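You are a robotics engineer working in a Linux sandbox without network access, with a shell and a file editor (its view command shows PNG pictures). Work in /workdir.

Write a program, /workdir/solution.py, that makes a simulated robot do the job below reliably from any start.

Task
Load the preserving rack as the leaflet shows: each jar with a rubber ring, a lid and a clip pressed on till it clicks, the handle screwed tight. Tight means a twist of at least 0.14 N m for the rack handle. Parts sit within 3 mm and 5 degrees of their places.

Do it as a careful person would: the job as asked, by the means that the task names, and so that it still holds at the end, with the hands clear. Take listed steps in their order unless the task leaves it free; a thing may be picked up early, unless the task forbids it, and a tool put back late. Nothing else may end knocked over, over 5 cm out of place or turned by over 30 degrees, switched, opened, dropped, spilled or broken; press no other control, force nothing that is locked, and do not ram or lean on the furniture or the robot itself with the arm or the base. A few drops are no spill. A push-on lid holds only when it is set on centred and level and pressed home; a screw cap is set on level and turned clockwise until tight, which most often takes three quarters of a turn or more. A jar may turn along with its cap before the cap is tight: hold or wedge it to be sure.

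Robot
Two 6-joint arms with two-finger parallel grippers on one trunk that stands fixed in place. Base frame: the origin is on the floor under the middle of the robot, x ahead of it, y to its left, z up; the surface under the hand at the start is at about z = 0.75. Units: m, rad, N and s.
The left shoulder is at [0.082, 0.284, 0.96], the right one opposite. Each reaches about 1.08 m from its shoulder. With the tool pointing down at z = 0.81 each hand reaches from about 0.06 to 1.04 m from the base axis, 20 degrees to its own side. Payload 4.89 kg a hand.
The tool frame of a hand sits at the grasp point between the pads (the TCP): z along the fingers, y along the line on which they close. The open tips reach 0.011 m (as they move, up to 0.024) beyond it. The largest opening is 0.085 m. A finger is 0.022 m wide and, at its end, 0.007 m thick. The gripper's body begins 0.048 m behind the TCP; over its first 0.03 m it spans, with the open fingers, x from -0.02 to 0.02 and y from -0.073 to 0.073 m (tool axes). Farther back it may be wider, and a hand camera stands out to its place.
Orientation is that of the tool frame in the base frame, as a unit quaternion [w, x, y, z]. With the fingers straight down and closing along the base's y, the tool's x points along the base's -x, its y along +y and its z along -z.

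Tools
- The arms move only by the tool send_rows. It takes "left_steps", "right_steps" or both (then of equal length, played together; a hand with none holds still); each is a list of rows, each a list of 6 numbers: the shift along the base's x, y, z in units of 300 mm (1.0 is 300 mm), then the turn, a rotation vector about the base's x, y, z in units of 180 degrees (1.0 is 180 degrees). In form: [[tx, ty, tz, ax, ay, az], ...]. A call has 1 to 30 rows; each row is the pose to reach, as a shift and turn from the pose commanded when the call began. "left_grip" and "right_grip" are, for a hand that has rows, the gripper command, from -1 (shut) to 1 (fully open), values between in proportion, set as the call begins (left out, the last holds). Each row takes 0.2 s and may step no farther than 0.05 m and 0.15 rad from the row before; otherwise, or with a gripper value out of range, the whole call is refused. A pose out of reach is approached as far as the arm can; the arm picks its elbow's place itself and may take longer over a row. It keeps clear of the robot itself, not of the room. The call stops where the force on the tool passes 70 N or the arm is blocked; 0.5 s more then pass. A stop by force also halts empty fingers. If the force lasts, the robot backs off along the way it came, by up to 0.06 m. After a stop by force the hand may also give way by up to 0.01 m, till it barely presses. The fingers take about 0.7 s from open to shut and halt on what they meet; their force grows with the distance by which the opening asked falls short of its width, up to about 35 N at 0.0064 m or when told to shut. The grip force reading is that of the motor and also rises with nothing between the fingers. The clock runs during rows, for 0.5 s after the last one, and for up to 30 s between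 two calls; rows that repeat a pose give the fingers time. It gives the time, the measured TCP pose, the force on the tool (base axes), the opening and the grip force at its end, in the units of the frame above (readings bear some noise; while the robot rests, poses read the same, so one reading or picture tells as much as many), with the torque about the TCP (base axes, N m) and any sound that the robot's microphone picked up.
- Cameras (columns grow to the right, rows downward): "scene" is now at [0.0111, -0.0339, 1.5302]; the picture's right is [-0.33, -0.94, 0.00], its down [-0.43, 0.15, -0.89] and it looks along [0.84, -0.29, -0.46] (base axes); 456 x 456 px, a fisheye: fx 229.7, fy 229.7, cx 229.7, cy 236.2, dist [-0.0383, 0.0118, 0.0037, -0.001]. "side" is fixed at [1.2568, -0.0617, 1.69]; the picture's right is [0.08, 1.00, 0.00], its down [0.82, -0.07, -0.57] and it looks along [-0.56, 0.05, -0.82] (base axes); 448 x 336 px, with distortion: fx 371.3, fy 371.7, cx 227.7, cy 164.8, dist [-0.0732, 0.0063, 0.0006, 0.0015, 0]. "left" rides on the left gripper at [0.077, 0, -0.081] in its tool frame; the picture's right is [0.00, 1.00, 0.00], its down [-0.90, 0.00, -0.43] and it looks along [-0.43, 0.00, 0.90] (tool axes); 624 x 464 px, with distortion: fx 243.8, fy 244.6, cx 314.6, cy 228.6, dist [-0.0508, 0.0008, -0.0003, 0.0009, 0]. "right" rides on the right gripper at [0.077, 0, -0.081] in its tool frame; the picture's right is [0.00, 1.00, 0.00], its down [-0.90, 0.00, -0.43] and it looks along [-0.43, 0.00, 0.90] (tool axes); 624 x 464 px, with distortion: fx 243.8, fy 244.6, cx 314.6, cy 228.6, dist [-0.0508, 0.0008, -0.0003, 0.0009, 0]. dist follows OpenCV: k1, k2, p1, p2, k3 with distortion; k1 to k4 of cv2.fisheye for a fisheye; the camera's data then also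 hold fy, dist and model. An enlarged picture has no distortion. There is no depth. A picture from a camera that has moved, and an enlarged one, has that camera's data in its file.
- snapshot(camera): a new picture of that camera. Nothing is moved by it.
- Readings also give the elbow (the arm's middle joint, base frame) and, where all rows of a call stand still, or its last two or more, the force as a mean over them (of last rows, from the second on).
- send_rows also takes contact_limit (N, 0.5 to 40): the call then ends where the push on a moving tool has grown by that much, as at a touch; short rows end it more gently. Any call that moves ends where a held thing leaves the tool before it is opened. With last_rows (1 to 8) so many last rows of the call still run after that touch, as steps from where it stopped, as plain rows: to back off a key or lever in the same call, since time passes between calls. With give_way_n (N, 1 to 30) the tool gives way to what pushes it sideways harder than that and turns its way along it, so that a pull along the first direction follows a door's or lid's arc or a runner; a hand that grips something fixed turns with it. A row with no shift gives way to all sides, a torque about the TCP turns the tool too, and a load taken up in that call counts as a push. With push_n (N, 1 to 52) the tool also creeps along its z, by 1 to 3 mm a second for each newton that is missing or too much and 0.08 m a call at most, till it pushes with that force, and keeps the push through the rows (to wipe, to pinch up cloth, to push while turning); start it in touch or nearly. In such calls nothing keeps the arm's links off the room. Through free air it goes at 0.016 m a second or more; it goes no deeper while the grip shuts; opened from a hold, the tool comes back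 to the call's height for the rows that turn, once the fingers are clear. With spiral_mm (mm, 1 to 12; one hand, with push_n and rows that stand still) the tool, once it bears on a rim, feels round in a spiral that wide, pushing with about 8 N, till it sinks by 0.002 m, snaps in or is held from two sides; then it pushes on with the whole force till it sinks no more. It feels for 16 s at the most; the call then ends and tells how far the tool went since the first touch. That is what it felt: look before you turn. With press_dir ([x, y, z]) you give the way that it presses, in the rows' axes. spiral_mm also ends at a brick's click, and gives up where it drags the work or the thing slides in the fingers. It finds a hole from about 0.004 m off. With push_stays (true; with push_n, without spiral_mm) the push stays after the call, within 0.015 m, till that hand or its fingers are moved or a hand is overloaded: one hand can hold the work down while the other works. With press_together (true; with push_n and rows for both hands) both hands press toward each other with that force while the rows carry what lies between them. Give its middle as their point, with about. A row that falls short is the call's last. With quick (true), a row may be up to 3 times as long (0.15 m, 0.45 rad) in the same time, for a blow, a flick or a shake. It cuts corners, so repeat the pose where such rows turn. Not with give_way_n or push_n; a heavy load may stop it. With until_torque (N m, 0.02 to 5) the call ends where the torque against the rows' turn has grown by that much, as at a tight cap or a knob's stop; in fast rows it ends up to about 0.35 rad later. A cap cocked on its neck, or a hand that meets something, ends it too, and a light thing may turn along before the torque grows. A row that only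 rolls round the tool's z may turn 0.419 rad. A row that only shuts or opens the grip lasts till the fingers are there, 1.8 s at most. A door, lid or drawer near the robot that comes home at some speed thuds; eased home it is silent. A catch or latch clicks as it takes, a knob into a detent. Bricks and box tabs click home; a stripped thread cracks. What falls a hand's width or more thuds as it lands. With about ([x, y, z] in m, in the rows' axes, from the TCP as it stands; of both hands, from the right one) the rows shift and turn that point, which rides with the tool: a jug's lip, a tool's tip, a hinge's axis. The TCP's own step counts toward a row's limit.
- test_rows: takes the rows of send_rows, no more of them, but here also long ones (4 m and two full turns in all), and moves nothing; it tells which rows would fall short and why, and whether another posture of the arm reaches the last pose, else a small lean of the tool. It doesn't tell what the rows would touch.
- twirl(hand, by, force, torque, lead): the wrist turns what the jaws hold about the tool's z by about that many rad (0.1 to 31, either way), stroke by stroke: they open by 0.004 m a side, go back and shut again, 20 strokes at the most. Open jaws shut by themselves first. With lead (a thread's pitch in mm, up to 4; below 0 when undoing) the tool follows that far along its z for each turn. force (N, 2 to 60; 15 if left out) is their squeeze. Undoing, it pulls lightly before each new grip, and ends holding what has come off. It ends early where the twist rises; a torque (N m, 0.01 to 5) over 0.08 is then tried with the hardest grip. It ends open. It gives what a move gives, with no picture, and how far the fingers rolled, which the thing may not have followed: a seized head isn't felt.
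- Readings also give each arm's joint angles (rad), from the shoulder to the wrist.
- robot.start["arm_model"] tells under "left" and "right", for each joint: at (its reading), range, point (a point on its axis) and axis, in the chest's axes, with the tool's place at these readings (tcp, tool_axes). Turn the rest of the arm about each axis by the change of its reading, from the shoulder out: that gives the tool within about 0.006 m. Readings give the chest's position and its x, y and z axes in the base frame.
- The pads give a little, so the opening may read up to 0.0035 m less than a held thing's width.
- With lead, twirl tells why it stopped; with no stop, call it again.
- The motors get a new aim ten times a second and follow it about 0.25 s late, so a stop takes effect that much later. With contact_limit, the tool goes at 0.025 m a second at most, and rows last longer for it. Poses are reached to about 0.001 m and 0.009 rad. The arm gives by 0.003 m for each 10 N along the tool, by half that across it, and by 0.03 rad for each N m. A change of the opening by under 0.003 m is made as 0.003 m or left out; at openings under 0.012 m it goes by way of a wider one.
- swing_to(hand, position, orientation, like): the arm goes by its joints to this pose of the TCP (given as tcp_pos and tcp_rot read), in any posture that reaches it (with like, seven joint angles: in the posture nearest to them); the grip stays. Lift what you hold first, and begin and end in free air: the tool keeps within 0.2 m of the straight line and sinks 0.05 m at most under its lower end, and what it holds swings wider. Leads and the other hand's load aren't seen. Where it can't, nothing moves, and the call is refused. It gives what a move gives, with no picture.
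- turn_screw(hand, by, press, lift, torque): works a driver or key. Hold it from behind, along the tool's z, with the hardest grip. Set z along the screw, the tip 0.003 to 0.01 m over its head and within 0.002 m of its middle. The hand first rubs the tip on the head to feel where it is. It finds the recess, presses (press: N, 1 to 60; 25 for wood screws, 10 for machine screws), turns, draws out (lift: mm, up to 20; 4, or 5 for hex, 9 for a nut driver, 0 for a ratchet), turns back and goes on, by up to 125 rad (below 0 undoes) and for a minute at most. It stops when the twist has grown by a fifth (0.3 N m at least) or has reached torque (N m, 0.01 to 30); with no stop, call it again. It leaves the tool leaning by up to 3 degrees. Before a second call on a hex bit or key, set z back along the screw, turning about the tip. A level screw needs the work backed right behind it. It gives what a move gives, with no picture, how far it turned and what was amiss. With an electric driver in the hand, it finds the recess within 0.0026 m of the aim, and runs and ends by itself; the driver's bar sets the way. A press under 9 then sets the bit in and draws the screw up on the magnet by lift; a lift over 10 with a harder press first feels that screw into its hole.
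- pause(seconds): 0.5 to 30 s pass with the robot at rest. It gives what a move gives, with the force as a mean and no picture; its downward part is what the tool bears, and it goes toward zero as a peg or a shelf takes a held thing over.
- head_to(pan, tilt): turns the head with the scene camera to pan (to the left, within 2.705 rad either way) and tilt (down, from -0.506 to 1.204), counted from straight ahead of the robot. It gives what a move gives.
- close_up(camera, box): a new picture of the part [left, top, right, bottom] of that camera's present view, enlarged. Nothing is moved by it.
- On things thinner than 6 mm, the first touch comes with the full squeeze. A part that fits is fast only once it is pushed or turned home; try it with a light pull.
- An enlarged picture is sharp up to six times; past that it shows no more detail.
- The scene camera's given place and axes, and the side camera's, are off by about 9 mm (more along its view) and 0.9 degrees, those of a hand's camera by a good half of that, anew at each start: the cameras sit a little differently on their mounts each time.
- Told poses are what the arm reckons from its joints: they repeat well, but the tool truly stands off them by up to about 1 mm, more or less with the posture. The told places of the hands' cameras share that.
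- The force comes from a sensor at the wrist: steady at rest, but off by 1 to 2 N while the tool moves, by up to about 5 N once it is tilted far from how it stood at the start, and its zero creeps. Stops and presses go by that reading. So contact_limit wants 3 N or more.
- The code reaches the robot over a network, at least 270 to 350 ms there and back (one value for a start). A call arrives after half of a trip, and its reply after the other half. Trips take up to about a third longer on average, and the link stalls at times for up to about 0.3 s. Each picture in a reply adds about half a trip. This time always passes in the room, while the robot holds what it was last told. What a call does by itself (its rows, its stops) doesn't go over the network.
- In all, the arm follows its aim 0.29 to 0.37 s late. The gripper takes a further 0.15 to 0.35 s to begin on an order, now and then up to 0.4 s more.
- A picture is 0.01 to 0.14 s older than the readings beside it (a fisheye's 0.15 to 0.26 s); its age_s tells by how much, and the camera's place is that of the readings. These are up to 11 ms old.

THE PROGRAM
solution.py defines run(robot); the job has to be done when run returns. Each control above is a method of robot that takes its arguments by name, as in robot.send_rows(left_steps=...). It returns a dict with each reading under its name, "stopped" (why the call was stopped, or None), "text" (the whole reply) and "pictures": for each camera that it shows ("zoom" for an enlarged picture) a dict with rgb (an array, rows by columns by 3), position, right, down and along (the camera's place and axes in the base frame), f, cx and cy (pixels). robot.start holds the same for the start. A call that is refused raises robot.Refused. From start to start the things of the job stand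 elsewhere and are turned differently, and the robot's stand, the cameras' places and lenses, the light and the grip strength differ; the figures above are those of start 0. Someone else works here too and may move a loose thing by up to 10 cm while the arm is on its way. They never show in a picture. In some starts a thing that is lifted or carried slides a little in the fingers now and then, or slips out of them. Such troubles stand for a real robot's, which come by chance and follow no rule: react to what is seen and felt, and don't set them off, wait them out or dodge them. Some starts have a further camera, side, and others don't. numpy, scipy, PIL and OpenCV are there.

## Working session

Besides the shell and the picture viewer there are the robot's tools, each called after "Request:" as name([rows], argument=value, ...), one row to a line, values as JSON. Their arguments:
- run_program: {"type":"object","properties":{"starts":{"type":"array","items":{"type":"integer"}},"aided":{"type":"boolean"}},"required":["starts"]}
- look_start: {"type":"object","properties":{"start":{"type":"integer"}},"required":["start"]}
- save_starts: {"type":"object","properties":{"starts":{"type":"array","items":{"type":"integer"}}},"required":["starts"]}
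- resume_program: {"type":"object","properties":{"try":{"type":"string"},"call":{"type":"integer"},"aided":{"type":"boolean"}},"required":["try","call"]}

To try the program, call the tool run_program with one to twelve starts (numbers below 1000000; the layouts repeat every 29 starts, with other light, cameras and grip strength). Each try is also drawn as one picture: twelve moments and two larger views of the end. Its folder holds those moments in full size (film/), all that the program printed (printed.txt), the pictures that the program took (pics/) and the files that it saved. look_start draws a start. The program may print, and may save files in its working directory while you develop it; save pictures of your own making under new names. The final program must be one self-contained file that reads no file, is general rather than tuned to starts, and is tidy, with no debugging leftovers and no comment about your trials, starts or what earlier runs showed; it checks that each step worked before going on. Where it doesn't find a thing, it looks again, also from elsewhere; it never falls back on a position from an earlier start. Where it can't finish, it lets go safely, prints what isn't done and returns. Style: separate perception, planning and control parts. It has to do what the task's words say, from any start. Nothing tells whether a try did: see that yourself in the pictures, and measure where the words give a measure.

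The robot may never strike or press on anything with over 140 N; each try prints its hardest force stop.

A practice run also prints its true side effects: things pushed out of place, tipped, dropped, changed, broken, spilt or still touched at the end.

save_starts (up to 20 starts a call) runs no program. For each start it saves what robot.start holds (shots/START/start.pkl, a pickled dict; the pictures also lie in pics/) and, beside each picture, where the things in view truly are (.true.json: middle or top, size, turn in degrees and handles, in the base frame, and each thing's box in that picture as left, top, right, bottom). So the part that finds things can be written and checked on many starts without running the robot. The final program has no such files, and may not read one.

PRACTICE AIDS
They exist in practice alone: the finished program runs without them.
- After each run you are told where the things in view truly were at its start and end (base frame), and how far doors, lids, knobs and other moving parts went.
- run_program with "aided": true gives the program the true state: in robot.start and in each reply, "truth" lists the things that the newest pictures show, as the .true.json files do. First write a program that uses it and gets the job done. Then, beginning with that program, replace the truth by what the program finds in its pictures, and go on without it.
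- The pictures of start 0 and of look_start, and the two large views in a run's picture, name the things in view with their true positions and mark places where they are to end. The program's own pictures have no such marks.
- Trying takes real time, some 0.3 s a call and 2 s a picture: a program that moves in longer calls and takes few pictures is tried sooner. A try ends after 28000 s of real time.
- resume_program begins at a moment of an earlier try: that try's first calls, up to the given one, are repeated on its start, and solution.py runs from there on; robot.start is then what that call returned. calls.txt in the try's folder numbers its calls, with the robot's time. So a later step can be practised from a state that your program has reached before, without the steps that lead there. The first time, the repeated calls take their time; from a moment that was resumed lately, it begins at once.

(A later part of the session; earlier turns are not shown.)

```bash
cd /workdir/dev; cat src/34_scene.py src/40_kinematics.py src/42_grips.py
```

```text
# How high above the rack's plate the middle of each part is in its place.
SEAT_HEIGHT = {JAR: 42 * MM, RING: 76.5 * MM, LID: 84.5 * MM, CLIP: 86.5 * MM, HANDLE: 126.5 * MM}


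@dataclass(eq=False)
class Place:
    """Where one part belongs, as the leaflet shows."""
    name: str
    kind: Kind
    offset: np.ndarray              # from the middle of the rack, in its axes
    below: list                     # the places under it, from the bottom up
    thing: Thing = None
    checked_from: tuple = None      # the arm that last saw the part in this place, and its pose
    moves: int = 0
    setbacks: int = 0

    @property
    def ready(self):
        return self.thing is None and all(under.thing for under in self.below)

    @property
    def stack(self):
        return [under.thing for under in self.below]


class Scene:
    """What is known of the bench and the things on it."""

    def __init__(self):
        self.rack, self.bench, self.things = None, None, []
        self.places = []
        for kind, (number, well) in itertools.product((JAR, RING, LID, CLIP), enumerate(WELLS)):
            self.places.append(Place(f"{kind.name} {number + 1}", kind, well,
                                     self.places[number::len(WELLS)]))
        self.places.append(Place("handle", HANDLE, 0 * Z, []))

    def loose(self, kind):
        placed = [place.thing for place in self.places]
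        return [thing for thing in self.things if thing.kind is kind and thing not in placed]

    def uncovered(self):
        """The filled places that have nothing on them yet."""
        filled = [place for place in self.places if place.thing]
        return [place for place in filled if not any(place in upper.below for upper in filled)]

    def misses(self, kind):
        """Whether fewer things of this kind are known than there are places for them."""
        return (sum(thing.kind is kind for thing in self.things)
                < sum(place.kind is kind for place in self.places))

    def add(self, thing):
        """Takes note of a thing, and of the stand that it is on before the work has begun."""
        self.things.append(thing)
        if thing.kind in STANDS and not any(place.thing for place in self.places):
            self.bench.add_stand(thing)

    def solids(self, without=()):
        return union(thing.solids for thing in [self.rack, *self.things] if thing not in without)

    def clutter(self, point, without=()):
        """Whatever stands on the bench near this point."""
        return (self.solids(without) + self.bench.stands).near(point, 0.12)

    def landmark(self, place):
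        """The thing on which a part is centred when it goes to this place."""
        return place.stack[2 if place.kind is CLIP else 0] if place.below else self.rack

    def seat(self, place):
        """The pose of the part in this place. The clips' bridges run along the rack's y."""
        pose = self.rack.pose @ frame(place.offset + SEAT_HEIGHT[place.kind] * Z, Z * 90 * DEG)
        if place.below:
            pose[:2, 3] = self.landmark(place).position[:2]
        return pose

    def sits_well(self, thing, place):
        shift, turn = difference(self.seat(place), thing.pose)
        askew = 0 if thing.kind.round else abs(np.sin(turn[2]))
        return norm(shift) < 3 * MM and max(thing.tilt, askew) < 5 * DEG


class Camera:
    """The camera of one hand, and what can be found out with it."""

    FINGER_BOXES = (140, 200, 490, 460), (150, 240, 290, 344), (340, 240, 480, 344)
    OVERVIEW_BOX = (110, 0, 510, 300)
    MOST_LETDOWNS = 4               # fruitless close looks for one kind from one lookout

    def __init__(self, robot, arm):
        self.robot, self.arm = robot, arm
        lens = robot.start["pictures"][arm.side]
        self.focal, self.bend = lens["f"], lens["dist"][0]
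        self.centre = np.array([lens["cx"], lens["cy"]])
        self.size = np.array(lens["rgb"].shape[1::-1])
        self.mount, self.white = CAMERA_MOUNT, np.log(np.full(3, 210))

    def enlarge(self, limits):
        reply = self.robot.close_up(camera=self.arm.side, box=[int(limit) for limit in limits])
        return reply["pictures"]["zoom"]

    def view(self, limits):
        return View(self.enlarge(limits), self.mount, gripper_solids(self.arm.opening + 1 * MM))

    def look(self, point, radius):
        """An enlarged view of what lies within this radius of the point."""
        local = carry(inverse(self.arm.pose @ self.mount), point[None])[0]
        flat = local[:2] / local[2]
        middle = self.centre + self.focal * flat * (1 + self.bend * flat @ flat)
        half = self.focal * radius * norm(local) / local[2] ** 2 / self.size[1]
        half = np.clip(half, 1 / 12, 0.5) * self.size
        middle = np.clip(middle, half, self.size - half)
        return self.view([*(middle - half), *(middle + half)])

    def calibrate(self):
        """Learns the camera's true mount from the open fingers; tells whether that worked."""
        mount, score = calibrate([View(self.enlarge(limits)) for limits in self.FINGER_BOXES])
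        if score > 0.68:
            self.mount = mount
        return score > 0.68

    def survey(self, scene, kinds, zone, thorough):
        """Adds to the scene the missing things of these kinds that lie between two limits of y.

        A thorough survey follows fainter signs, and also looks on the rack."""
        overview, close_ups = self.view(self.OVERVIEW_BOX), []
        scene.rack = scene.rack or find_rack(overview)
        if scene.rack is None:
            return
        bench = scene.bench = scene.bench or Bench(scene.rack.pose)
        white = bench.white(overview)
        self.white = self.white if white is None else white
        if thorough:
            self.find_fallen_home(scene, kinds, overview)
        for kind in filter(scene.misses, kinds):
            letdowns = 0
            for spot in self.leads(scene, kind, overview, zone, thorough):
                same = union(thing.solids for thing in scene.things if thing.kind is kind)
                if same.grown(8 * MM).hide(spot[None], overview.eye):
                    continue
                around = spot + circle(kind.radius + 0.01, 0, 8)[:, :3]
                view = next((view for view in close_ups if view.shows(around).all()), None)
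                if view is None:
                    view = self.look(spot, max(kind.radius, 0.07))
                    close_ups.append(view)
                thing = locate(kind, view, spot, 0.028, bench, scene.clutter(spot))
                if self.is_real(thing, view, scene):
                    scene.add(thing)
                else:
                    letdowns += 1
                if letdowns == self.MOST_LETDOWNS or not scene.misses(kind):
                    break

    def leads(self, scene, kind, overview, zone, thorough):
        """The spots that are worth a closer look, the most promising first."""
        bench, known = scene.bench, overview.behind(scene.solids())
        if thorough:
            hidden = union(thing.solids for thing in scene.things if thing.kind is kind)
        else:
            hidden = scene.solids() + (bench.stands if kind is CLIP else Solids())
        spots = [spot for spot in candidates(kind, overview.behind(hidden), self.white, bench)
                 if zone[0] < spot[1] < zone[1]]
        scores = np.array([glimpse(kind, known, spot, bench) for spot in spots])
        least = LEAST_GLIMPSE[kind] * (0.65 if thorough else 1)
        return [spots[index] for index in np.argsort(-scores) if scores[index] > least]

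    def find_fallen_home(self, scene, kinds, overview):
        """Counts in the parts that turn out to be in their places already."""
        for place in scene.places:
            if place.ready and place.kind in kinds and place.kind in (JAR, RING, LID):
                seat = scene.seat(place)
                if rate(place.kind, seat, overview, 1.5 * MM) > 0.5 * LEAST_GLIMPSE[place.kind]:
                    thing = self.find_seated(place, scene)
                    if thing and scene.sits_well(thing, place):
                        place.thing = thing
                        scene.add(thing)

    def is_real(self, thing, view, scene, former=None):
        """Whether a match is good, has the right colour and isn't in the room of another thing."""
        if thing is None or thing.score < LEAST_SCORE[thing.kind]:
            return False
        others = [other for other in scene.things if other is not former]
        if any(other.kind is thing.kind and norm(other.position - thing.position) < 0.012
               for other in others):
            return False
        points = carry(thing.pose, thing.kind.points * 0.9)
        taken = union(other.solids for other in others).distance(points) < -3 * MM
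        return taken.mean() < 0.1 and has_colour(thing, view, self.white)

    def find_again(self, thing, scene):
        """Measures a loose thing from close by; tells whether it is still about there."""
        kind, clutter = thing.kind, scene.clutter(thing.position, [thing])
        view = self.look(carry(thing.pose, kind.points).mean(0), min(kind.radius, 0.06) + 0.025)
        found = locate(kind, view, thing.position, 0.02, scene.bench, clutter)
        if found is None or found.score < LEAST_SCORE[kind] + 0.25:
            found = best_of([found] + [refine_freely(kind, guess.pose, view.behind(clutter))
                                       for guess in (thing, found) if guess])
        if not self.is_real(found, view, scene, thing):
            return False
        thing.pose, thing.score = found.pose, found.score
        return True

    def find_held(self, thing):
        """Measures how a thing sits in the fingers; tells whether it was seen there."""
        kind, (x, y, z) = thing.kind, self.arm.pose[:3, :3].T
        view = self.look(carry(thing.pose, kind.points).mean(0), min(kind.radius + 0.012, 0.06))
        slide = freedom([x * 1.5 * MM, y * 0.7 * MM, z * 1.5 * MM],
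                        [y * 3 * DEG, x * 1.5 * DEG, z * 1.5 * DEG])
        found = refine(kind, thing.pose, view, slide)
        if found.score < LEAST_SCORE[kind] + 0.15:
            guesses = [nudged(thing.pose, z * depth * MM, y * turn * DEG)
                       for depth in (0, 6) for turn in range(-40, 41, 8)]
            for guess in scan(kind, guesses, view, 0.012)[:3]:
                other = refine(kind, guess.pose, view, slide)
                other.score -= 0.04 + 0.2 * norm(difference(thing.pose, other.pose)[1])
                found = best_of([found, other])
        if found.score < 0.8 * LEAST_SCORE[kind]:
            return False
        thing.pose = found.pose
        return True

    def find_landmark(self, place, scene):
        """Measures anew the thing on which a part is to be centred."""
        mark = scene.landmark(place)
        if mark is scene.rack:
            view = self.look(carry(mark.pose, place.offset[None] / 2)[0], 0.085)
        else:
            view = self.look(scene.seat(place)[:3, 3], 0.045)
        view = view.behind(scene.solids([mark, scene.rack, *place.stack]))
        ways = freedom([X * 1.5 * MM, Y * 1.5 * MM], [] if mark.kind.round else [Z * 0.5 * DEG])
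        found = refine(mark.kind, mark.pose, view, ways)
        if found.score < LEAST_SCORE[mark.kind] * (0.5 if mark is scene.rack else 1):
            return False
        mark.pose = found.pose
        return True

    def find_seated(self, place, scene):
        """The part as it lies at this place, or None."""
        kind, seat = place.kind, scene.seat(place)
        view = self.look(seat[:3, 3], min(kind.radius, 0.06) + 0.015)
        found = refine(kind, seat, view, LEVEL_WAYS[:2 if kind.round else 3] * 0.75)
        for rise in (0, 7):
            found = best_of([found, refine_freely(kind, shifted(seat, Z * rise * MM), view)])
        if found.score < LEAST_SCORE[kind] or not has_colour(found, view, self.white):
            return None
        return found


# ======================================================================================
# Planning
# ======================================================================================
LEAST_BEND = 0.2        # of the elbow
MOST_SPIN = 2.9         # of the last joint


class Setback(Exception):
    """A step did not go as planned; it may be tried again."""


class Kinematics:
    """One arm. Its angles are heading, shoulder, elbow, wrist dip, wrist swing and spin."""

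    UPPER, FORE, WRIST, TOOL, OFFSET = 0.425, 0.3922, 0.0997, 0.2420, 0.1333

    def __init__(self, shoulder):
        self.base = np.asarray(shoulder, float)
        self.offset = -np.sign(self.base[1]) * self.OFFSET

    @staticmethod
    def _plane(heading):
        c, s, zero = np.cos(heading), np.sin(heading), 0 * heading
        return np.stack([c, s, zero], -1), np.stack([-s, c, zero], -1)

    def angles(self, poses):
        """The angles for one tool pose or many; the elbow's is NaN out of reach."""
        x, z = poses[..., :3, 0], poses[..., :3, 2]
        wrist = poses[..., :3, 3] - self.TOOL * z - self.base
        with np.errstate(invalid="ignore"):
            heading = (np.arctan2(wrist[..., 1], wrist[..., 0])
                       - np.arcsin(self.offset / norm(wrist[..., :2])))
            out, side = self._plane(heading)
            link = unit(np.cross(z, side))
            end = wrist - self.WRIST * link
            reach, height = dot(end, out), end[..., 2]
            elbow = np.arccos((reach ** 2 + height ** 2 - self.UPPER ** 2 - self.FORE ** 2)
                              / (2 * self.UPPER * self.FORE))
        shoulder = np.arctan2(reach, height) - np.arctan2(
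            self.FORE * np.sin(elbow), self.UPPER + self.FORE * np.cos(elbow))
        dip = np.arctan2(-link[..., 2], dot(link, out))
        swing = np.arcsin(np.clip(dot(z, side), -1, 1))
        spin = np.arctan2(dot(np.cross(x, link), z), -dot(link, x))
        return np.stack([heading, shoulder, elbow, dip, swing, spin], -1)

    def chain(self, angles):
        """The tool pose for these angles, and where the elbow and the wrist joints are."""
        heading, shoulder, elbow, dip, swing, spin = np.moveaxis(angles, -1, 0)[..., None]
        out, side = self._plane(heading[..., 0])
        knee = self.base + self.UPPER * (np.sin(shoulder) * out + np.cos(shoulder) * Z)
        end = knee + self.FORE * (np.sin(shoulder + elbow) * out + np.cos(shoulder + elbow) * Z)
        link = np.cos(dip) * out - np.sin(dip) * Z
        wrist = end + self.offset * side + self.WRIST * link
        z = np.cos(swing) * np.cross(side, link) + np.sin(swing) * side
        x = -np.cos(spin) * link + np.sin(spin) * np.cross(link, z)
        poses = np.zeros(angles.shape[:-1] + (4, 4))
        poses[..., :3, :] = np.stack([x, np.cross(z, x), z, wrist + self.TOOL * z], -1)
        poses[..., 3, 3] = 1
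        return poses, np.stack([knee, end, end + self.offset * side, wrist], -2)

    def within_reach(self, pose, lever=0.0):
        """The pose, leant toward the shoulder as far as it takes to reach it.

        It leans about the point that lies `lever` beyond the TCP."""
        if self.angles(pose)[2] >= LEAST_BEND:
            return pose
        pivot = pose @ frame(lever * Z)
        leans = np.arange(0, 45, 0.2)[:, None] * DEG * unit(np.cross(pivot[:3, 3] - self.base, Z))
        poses = np.tile(pivot, (len(leans), 1, 1))
        poses[:, :3, :3] = Rotation.from_rotvec(leans).as_matrix() @ pivot[:3, :3]
        poses = poses @ frame(-lever * Z)
        reached = self.angles(poses)[:, 2] >= LEAST_BEND
        if not reached.any():
            raise Setback("the place is out of reach")
        return poses[reached.argmax()]


@dataclass(eq=False)
class Grip:
    """A way to hold a thing."""
    pose: np.ndarray                # of the tool, in the thing's axes
    width: float                    # between the pads
    opening: float                  # of the fingers as they come and go
    firm: bool                      # fit to put the thing in its place with
    cost: float


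def grips(spot, closing, toward, depth, width, pitches, play=6, firm=False, cost=0.0):
    """Grips on one spot of a thing, in its axes and in mm, with the camera on either side.

    The fingers point `toward` the spot, tipped by each pitch about the closing line,
    and the leading corner of the pads goes `depth` past it. They open by `play` a side."""
    result = []
    for pitch, side in itertools.product(np.multiply(pitches, DEG), (1, -1)):
        z = turned(closing * pitch)[:3, :3] @ toward
        bite = (depth - 11 * abs(np.sin(pitch))) / np.cos(pitch) * MM
        tcp = np.multiply(spot, MM) + z * (bite - fingertip(width * MM))
        result.append(Grip(pointing(tcp, z, side * np.cross(closing, z)), width * MM,
                           (width + 2 * play) * MM, firm, cost))
    return result


def clip_grips():
    """From above by the loop; for a lying clip also by the legs, or across loop and bridge."""
    result = grips((0, 0, 13.8), X, -Z, 5.4, 22, (0, 8, 14, 20, 26), firm=True)
    for pitch, height in ((-45, 11.5), (-30, 18.2), (-15, 20), (0, 20), (20, 23)):
        result += grips((0, 0, height), X, Y, 5.5, 22, [pitch], play=5)
    for pitch, height in ((-45, -7), (-30, -5), (0, -3), (25, -2)):
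        result += grips((0, 0, height), X, Y, 5.5, 60.2, [pitch], play=5.5, cost=0.3)
    return result + grips((0, 0, 13), Z, Y, 5.5, 14.8, (0, 20, -20, 35, -35, 50, -50),
                          play=4, cost=0.3)


GRIPS = {
    JAR: (grips((0, 0, 18), X, -Z, 14, 54, (0, 8, 16, 24), play=7, firm=True)
          + grips((0, 0, 5), X, -Z, 16, 54, (45, 60), play=8)
          + grips((0, 0, 0), X, Y, 12, 54, (0, 20, -20), play=8)),
    RING: grips((23.2, 0, 0), X, -Z, 1.5, 6.8, [0], play=4.1, firm=True),
    LID: (grips((0, 0, 0), X, -Z, 4, 54, [0], firm=True)
          + grips((0, 3, 0), X, -Z, 4, 54, (7, 14, 21), firm=True)
          + grips((0, 6, 0), X, -Z, 4, 54, (30, 40))),
    CLIP: clip_grips(),
    HANDLE: (grips((0, 0, 0), X, -Z, 10, 28, [0], play=7, firm=True)
             + grips((0, 0, -4), X, -Z, 11, 28, (30, 45, 60), play=7)
             + grips((0, 0, 0), X, Y, 11, 28, (0, 20, -20), play=7))}

# How far a thing, or the fingers round it, must travel straight; and how high it waits above.
ENTRY = {JAR: 30 * MM, RING: 3 * MM, LID: 10 * MM, CLIP: 20 * MM, HANDLE: 8 * MM}
HOVER = {JAR: 35 * MM, RING: 30 * MM, LID: 35 * MM, CLIP: 42 * MM, HANDLE: 22 * MM}
# How far above its seat a part is when it first bears: the fingers round a ring meet the neck,
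# and the handle stops where its thread begins.
BEARING = {RING: 9 * MM, HANDLE: 5.5 * MM}
# The leans, in degrees, with which a part may be brought to a seat that is hard to reach.
LEANS = {RING: (2, 4, 6, 8, 10), HANDLE: (1, 2, 3)}
# How far above its goal a thing may come to a stop and still count as set down.
SLACK = {JAR: 8 * MM, RING: 4 * MM, LID: 3.5 * MM, CLIP: 6 * MM, HANDLE: 3.5 * MM}
STANDOFF = 0.08


def spins(kind, step=15):
    """The turns about its own axis that leave a thing the same."""
    return np.array([turned(Z * turn * DEG) for turn in range(0, 360, step if kind.round else 180)])


@functools.cache
def hand_points(width, opening):
    """Points on the hand, in tool axes, with the fingers both at this width and this opening."""
    points = [WRIST_AND_CAMERA.surface(16 * MM)]
    for fingers in (gripper_solids(width), gripper_solids(opening)):
        fine, coarse = fingers.surface(3.5 * MM), fingers.surface(10 * MM)
        points += [fine[fine[:, 2] > fine[:, 2].max() - 13 * MM], coarse]
    return np.concatenate(points)
```

```bash
cd /workdir/dev; cat src/44_planner.py src/50_arm.py
```

```text
@dataclass(eq=False)
class Goal:
    """Where a thing may be put: in a place of the rack, or aside to be taken anew."""
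    poses: np.ndarray
    costs: np.ndarray
    place: Place = None


@dataclass(eq=False)
class Move:
    """Taking a thing with one arm and putting it somewhere."""
    arm: "Arm"
    thing: Thing
    grip: Grip
    tool: np.ndarray                # the pose in which it is taken
    goal: Goal
    cost: float


class Planner:
    """Chooses arms, grips and routes that are within reach and clear of everything."""

    STAND_ASIDE, LAY_ASIDE = 4, 18  # what it costs to put a thing aside first

    def __init__(self, scene, arms):
        self.scene, self.arms = scene, arms
        self.whim = 0.0             # grows with setbacks, so that other ways get their turn
        self.random = np.random.default_rng(0)

    def surroundings(self, without):
        bench = self.scene.bench
        return self.scene.solids(without) + bench.backdrop + bench.stands

    def goal_at(self, place):
        kind = place.kind
        seat = shifted(self.scene.seat(place), BEARING.get(kind, 0) * Z)
        foot = frame(kind.points[:, 2].min() * Z)
        poses, costs = [seat], [0]
        for lean, arm in itertools.product(LEANS.get(kind, ()), self.arms):
            axis = unit(np.cross(seat[:3, 3] - arm.kinematics.base, Z))
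            poses.append(nudged(seat @ foot, 0 * Z, axis * lean * DEG) @ inverse(foot))
            costs.append(0.5 * lean)
        turns = spins(kind)
        poses = (np.array(poses)[:, None] @ turns).reshape(-1, 4, 4)
        return Goal(poses, np.repeat(costs, len(turns)), place)

    def goal_aside(self, thing, lying):
        """On open level ground that both arms reach with ease: upright, or top to the robot."""
        bench, obstacles = self.scene.bench, self.surroundings([thing])
        spots = grid(np.arange(0.48, 0.8, 0.02), np.arange(-0.3, 0.31, 0.02), [0])
        inside = bench.inside_board(spots)
        spots[:, 2] = np.where(inside > 0, bench.board_top, bench.table_top)
        room = np.minimum(obstacles.distance(spots + 0.01 * Z, 0.12),
                          obstacles.distance(spots + 0.07 * Z, 0.16) / 1.3)
        merit = np.minimum(room, np.abs(inside) * 1.6) - 0.15 * norm(spots[:, :2] - (0.6, 0))
        merit += self.whim * 0.005 * self.random.random(len(spots))
        postures = [turned(X * turn * DEG) for turn in ((90, -90) if lying else (0,))]
        poses = (spins(JAR)[:, None] @ postures).reshape(-1, 4, 4)
        rise = -carry(poses[0], thing.kind.points)[:, 2].min()
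        costs = self.LAY_ASIDE + 2 * poses[:, 0, 2] if lying else np.full(len(poses), self.STAND_ASIDE)
        return Goal(shifted(poses, spots[merit.argmax()] + rise * Z), costs)

    def goals(self, thing, place):
        yield self.goal_at(place)
        yield self.goal_aside(thing, lying=False)
        if thing.kind in (JAR, CLIP, HANDLE) and thing.tilt > 45 * DEG:
            yield self.goal_aside(thing, lying=True)

    def best_tool(self, arm, grip, tools, costs, entries, obstacles, ground, bound=np.inf):
        """The cheapest of these tool poses that is feasible and costs less than the bound.

        `entries` are the shifts from which the hand comes in straight. Returns cost and pose."""
        angles = arm.kinematics.angles(np.stack([tools, shifted(tools, entries)]))
        bend, spin = angles[..., 2].min(0), angles[0, :, 5]
        tilt = angle(tools[:, :3, 2], -Z)
        sight = angle(tools[:, :3, :3] @ CAMERA_MOUNT[:3, 2], -Z)
        turn = Rotation.from_matrix(tools[:, :3, :3] @ arm.pose[:3, :3].T).magnitude()
        costs = (costs + (tilt / (30 * DEG)) ** 2 + np.maximum(sight / (20 * DEG) - 1.5, 0) ** 2
                 + 2 * np.maximum(0.55 - bend, 0) + np.maximum(np.abs(spin) - 2.2, 0)
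                 + 0.1 * np.abs(spin - arm.angles[5]) + 0.3 * np.minimum(turn / (12 * DEG), 1)
                 + self.whim * self.random.random(len(tools)))
        feasible = (bend >= LEAST_BEND) & (np.abs(spin) < MOST_SPIN) & (tilt < 62 * DEG)
        points, best = hand_points(grip.width, grip.opening), None
        for index in np.flatnonzero(feasible)[np.argsort(costs[feasible])]:
            if costs[index] >= bound:
                break
            hand = carry(tools[index], points)
            if ground.distance(hand, 5 * MM).min() < 0.7 * MM:
                continue
            room = obstacles.distance(hand, 10 * MM).min()
            cost = costs[index] + 5 * (1 - room / (10 * MM)) ** 2
            if room > 0.7 * MM and cost < bound:
                bound, best = cost, (cost, tools[index])
        return best

    def taking(self, arm, thing, grip, bound):
        """The best pose in which to take a thing with this grip.

        Where need be, the grip is shallower, or the hand leans toward the shoulder."""
        kind, bench, pose = thing.kind, self.scene.bench, thing.pose
        if kind.round:
            level = np.cross(Z, pose[:3, 2]) if thing.tilt > 5 * DEG else bench.origin[:3, 0]
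            pose = pointing(thing.position, pose[:3, 2], level)
        tools = pose @ spins(kind) @ grip.pose
        costs = np.full(len(tools), grip.cost)
        ground, obstacles = bench.ground, self.surroundings([thing])
        if kind is RING:
            ground, obstacles = Solids(), self.scene.solids([thing]) + bench.backdrop
            costs += 2 * np.abs(np.sin(2 * angle(tools[:, :3, 1], bench.origin[:3, 0])))
        else:
            backs = np.array([0, 1.5, 3, 4.5])
            tools = np.concatenate([tools @ frame(-back * MM * Z) for back in backs])
            costs = (costs + 0.15 * backs[:, None] ** 2).ravel()
        if norm(thing.position - arm.kinematics.base) > 0.85:
            tips = frame(fingertip(grip.width) * Z)
            axis, leans = unit(np.cross(thing.position - arm.kinematics.base, Z)), np.arange(4) * 5
            leant = np.tile(tools @ tips, (len(leans), 1, 1, 1))
            for poses, lean in zip(leant, leans):
                poses[:, :3, :3] = turned(axis * lean * DEG)[:3, :3] @ poses[:, :3, :3]
            tools, costs = leant.reshape(-1, 4, 4) @ inverse(tips), (costs + leans[:, None]).ravel()
        entries = -ENTRY[kind] * tools[:, :3, 2]
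        return self.best_tool(arm, grip, tools, costs, entries, obstacles, ground, bound)

    def putting(self, arm, thing, grip, goal, bound=np.inf):
        """The best pose in which to let go of a thing that is held with this grip."""
        if goal.place and not grip.firm:
            return None
        obstacles = self.surroundings([thing, *(goal.place.stack if goal.place else [])])
        ground = self.scene.bench.ground
        if thing is arm.thing or thing.kind is RING:
            ground = ground.grown(-5 * MM)
        return self.best_tool(arm, grip, goal.poses @ grip.pose, goal.costs, ENTRY[thing.kind] * Z,
                              obstacles, ground, bound)

    def next_move(self, things, place):
        """The best first move toward bringing one of these things to the place.

        What has come to lie on the rack is in the way, and goes first."""
        best, bound = None, np.inf
        for thing in things:
            ways = itertools.product(self.goals(thing, place), self.arms, GRIPS[thing.kind])
            for goal, arm, grip in ways:
                extra = norm(thing.position - arm.pose[:3, 3]) - thing.score
                extra -= 50 * (self.scene.bench.outside_rack(thing.position) < 0)
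                if goal.costs.min() + extra >= bound or goal.place and not grip.firm:
                    continue
                take = self.taking(arm, thing, grip, bound - extra - goal.costs.min())
                put = take and self.putting(arm, thing, grip, goal, bound - extra - take[0])
                if put:
                    bound = extra + take[0] + put[0]
                    best = Move(arm, thing, grip, take[1], goal, bound)
        return best

    @staticmethod
    def next_probe(misses):
        """Where the stud most likely is, from the aim, after missing it at these offsets."""
        offsets = grid(*[np.arange(-5, 5.1, 0.2) * MM] * 2, [0])
        belief = (1 + (norm(offsets) / (1.6 * MM)) ** 2) ** -2
        for miss in misses:
            belief *= 1 - 0.7 * np.exp(-(norm(offsets[:, :2] - miss[:2]) / (0.85 * MM)) ** 2)
        return offsets[belief.argmax()]

    @staticmethod
    def line(arm, pose, direction, distances):
        """Poses along a straight line; where it leaves the arm's reach, the hand leans."""
        lever = arm.held_points()[:, 2].max(initial=0)
        return [arm.kinematics.within_reach(shifted(pose, direction * distance), lever)
                for distance in distances]

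    def route(self, arm, target):
        """Up, across by the joints as low as is safe, and down to the target."""
        points = np.r_[gripper_solids(arm.opening).surface(12 * MM),
                       WRIST_AND_CAMERA.surface(20 * MM), arm.held_points()[::3]]
        ends, bench, obstacles = (arm.pose, target), self.scene.bench, Solids()
        if bench:
            far = norm(target[:2, 3] - arm.pose[:2, 3]) > 0.08
            headroom = far * (0.03 if arm.thing else 0.08)
            obstacles = (self.scene.solids([arm.thing]) + bench.stands
                         + bench.backdrop.grown(-6 * MM) + bench.ground.at(frame(headroom * Z)))
        for level in min(end[2, 3] for end in ends) + np.arange(0, 0.3, 0.01):
            up, down = (self.line(arm, end, Z, np.linspace(0, max(level - end[2, 3], 0), 12))
                        for end in ends)
            angles = arm.kinematics.angles(np.array([up[-1], down[-1]]))
            across = arm.kinematics.chain(np.linspace(*angles, 60))[0]
            if all(obstacles.distance(carry(pose, points), 0.02).min() > 0.014
                   for pose in across[::3]):
                return [*up, *across, *down[::-1]]
        raise Setback("there is no clear way")


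# ======================================================================================
# Control
# ======================================================================================
WIDEST = 0.085
GIVE = 0.3 * MM         # how far the arm gives for each newton along the tool
TOUCH = 4               # N


class Arm:
    """One arm with its gripper, as of its last reply, and what it holds."""

    def __init__(self, robot, side):
        self.robot, self.side, self.reply = robot, side, robot.start
        shoulder = np.add(robot.start["arm_model"][side]["point"][0], robot.start["chest position"])
        self.kinematics = Kinematics(shoulder)
        self.camera = Camera(robot, self)
        self.thing, self.grip = None, None
        self.free_force = self.force    # what the wrist read when it last touched nothing
        self.clicked = False            # whether a click was heard since then

    @property
    def pose(self):
        quaternion = np.roll(self.reply[f"{self.side}_tcp_rot"], -1)
        return frame(self.reply[f"{self.side}_tcp_pos"], Rotation.from_quat(quaternion).as_rotvec())

    @property
    def angles(self):
        return self.kinematics.angles(self.pose)

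    @property
    def opening(self):
        return float(self.reply[f"{self.side}_gripper_width"])

    @property
    def force(self):
        return np.array(self.reply[f"{self.side}_wrist_force"], float)

    def held_points(self):
        """Points on the thing in the hand, in tool axes."""
        if self.thing is None:
            return np.zeros((0, 3))
        return carry(inverse(self.grip.pose), self.thing.kind.points)

    def holds(self, width):
        return abs(self.opening - width) < min(0.4 * width, 6 * MM)

    def is_near(self, pose, distance, turn):
        shift, rotation = difference(self.pose, pose)
        return norm(shift) < distance and norm(rotation) < turn

    def send(self, poses, opening=None, **options):
        """One call with a row for each pose; returns why it was stopped, if it was."""
        here = self.pose
        rows = [np.r_[shift / 0.3, turn / np.pi].tolist()
                for shift, turn in (difference(here, pose) for pose in poses)]
        if opening is not None:
            options[f"{self.side}_grip"] = float(np.clip(2 * opening / WIDEST - 1, -1, 1))
        try:
            self.reply = self.robot.send_rows(**{f"{self.side}_steps": rows}, **options)
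        except self.robot.Refused as refusal:
            raise Setback(f"a move was refused: {refusal}") from refusal
        self.clicked |= any(line.startswith("heard") and ("snap" in line or "click" in line)
                            for line in self.reply["text"].splitlines())
        if self.thing:
            self.thing.pose = self.pose @ inverse(self.grip.pose)
            if opening is None and not self.holds(self.grip.width):
                raise Setback(f"the {self.thing.kind.name} slipped out of the fingers")
        return self.reply["stopped"]

    def follow(self, path, pace=1.0, opening=None):
        """Goes along a path through free air and comes to rest at its end."""
        path = [self.pose, *path]
        steps = [max(norm(shift) / 0.04, norm(turn) / 0.115) / pace
                 for shift, turn in map(difference, path, path[1:])]
        marks = np.r_[0, np.cumsum(steps)]
        even = np.linspace(0, marks[-1], int(marks[-1]) + 2)[1:]
        poses = [between(path[int(share)], path[int(np.ceil(share))], share % 1)
                 for share in np.interp(even, marks, np.arange(len(path)))]
        while poses:
            rows = list(itertools.takewhile(lambda pose: self.is_near(pose, 1, 2), poses[:28]))
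            poses = poses[len(rows):]
            if self.send(rows + rows[-1:], opening) or not self.is_near(rows[-1], 0.015, 6 * DEG):
                raise Setback(f"the {self.side} arm was stopped on its way")
        self.free_force, self.clicked = self.force, False

    def feel_along(self, poses):
        """Goes through these poses till it touches something; tells whether it did."""
        stopped = self.send(poses, contact_limit=TOUCH)
        return bool(stopped) or norm(self.force - self.free_force) > TOUCH

    def ease_off(self, away):
        """Backs off in this direction till the hand barely presses."""
        for _ in range(4):
            push = (self.force - self.free_force) @ away
            if push < 2:
                return
            self.send([shifted(self.pose, away * (push - 1) * GIVE * 0.85)] * 2)

    def set_opening(self, opening):
        for _ in range(3):
            if abs(self.opening - opening) < 1.5 * MM:
                return
            self.send([self.pose], opening)
        if abs(self.opening - opening) > 3.5 * MM:
            raise Setback(f"the {self.side} fingers don't open")

    def take_hold(self, thing, grip):
        """Shuts the fingers on a thing; tells whether it is between them.

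        The pads turn a thing that lies askew between them."""
        self.send([self.pose], 0)
        self.send([self.pose] * 2)
        if not self.holds(grip.width):
            return False
        found = inverse(thing.pose) @ self.pose
        meant = min(spins(thing.kind, 1) @ grip.pose, key=lambda pose: norm(difference(pose, found)[1]))
        askew = np.cross(found[:3, 1], meant[:3, 1])
        self.thing, self.grip = thing, replace(grip, pose=nudged(found, 0 * Z, askew))
        return True

    def let_go(self, opening):
        self.thing, self.grip = None, None
        self.set_opening(opening)

    def press_till_click(self):
        """Presses down harder and harder, then eases off; tells whether a click was heard."""
        for force in (15, 24, 32, 41, 50):
            if not self.clicked:
                self.send([self.pose] * 7, push_n=force, press_dir=[0, 0, -1])
        self.ease_off(Z)
        return self.clicked

    def screw_till_tight(self, torque):
        """Turns what is between the fingers clockwise; tells whether it took this torque."""
        self.thing, self.grip = None, None
        for _ in range(5):
            self.reply = self.robot.twirl(hand=self.side, by=14, force=30, torque=torque, lead=1.25)
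            if "torque asked for" in self.reply["text"]:
                return True
        return False

    def unscrew(self, torque):
        self.reply = self.robot.twirl(hand=self.side, by=-31, force=30, torque=torque, lead=-1.25)
```

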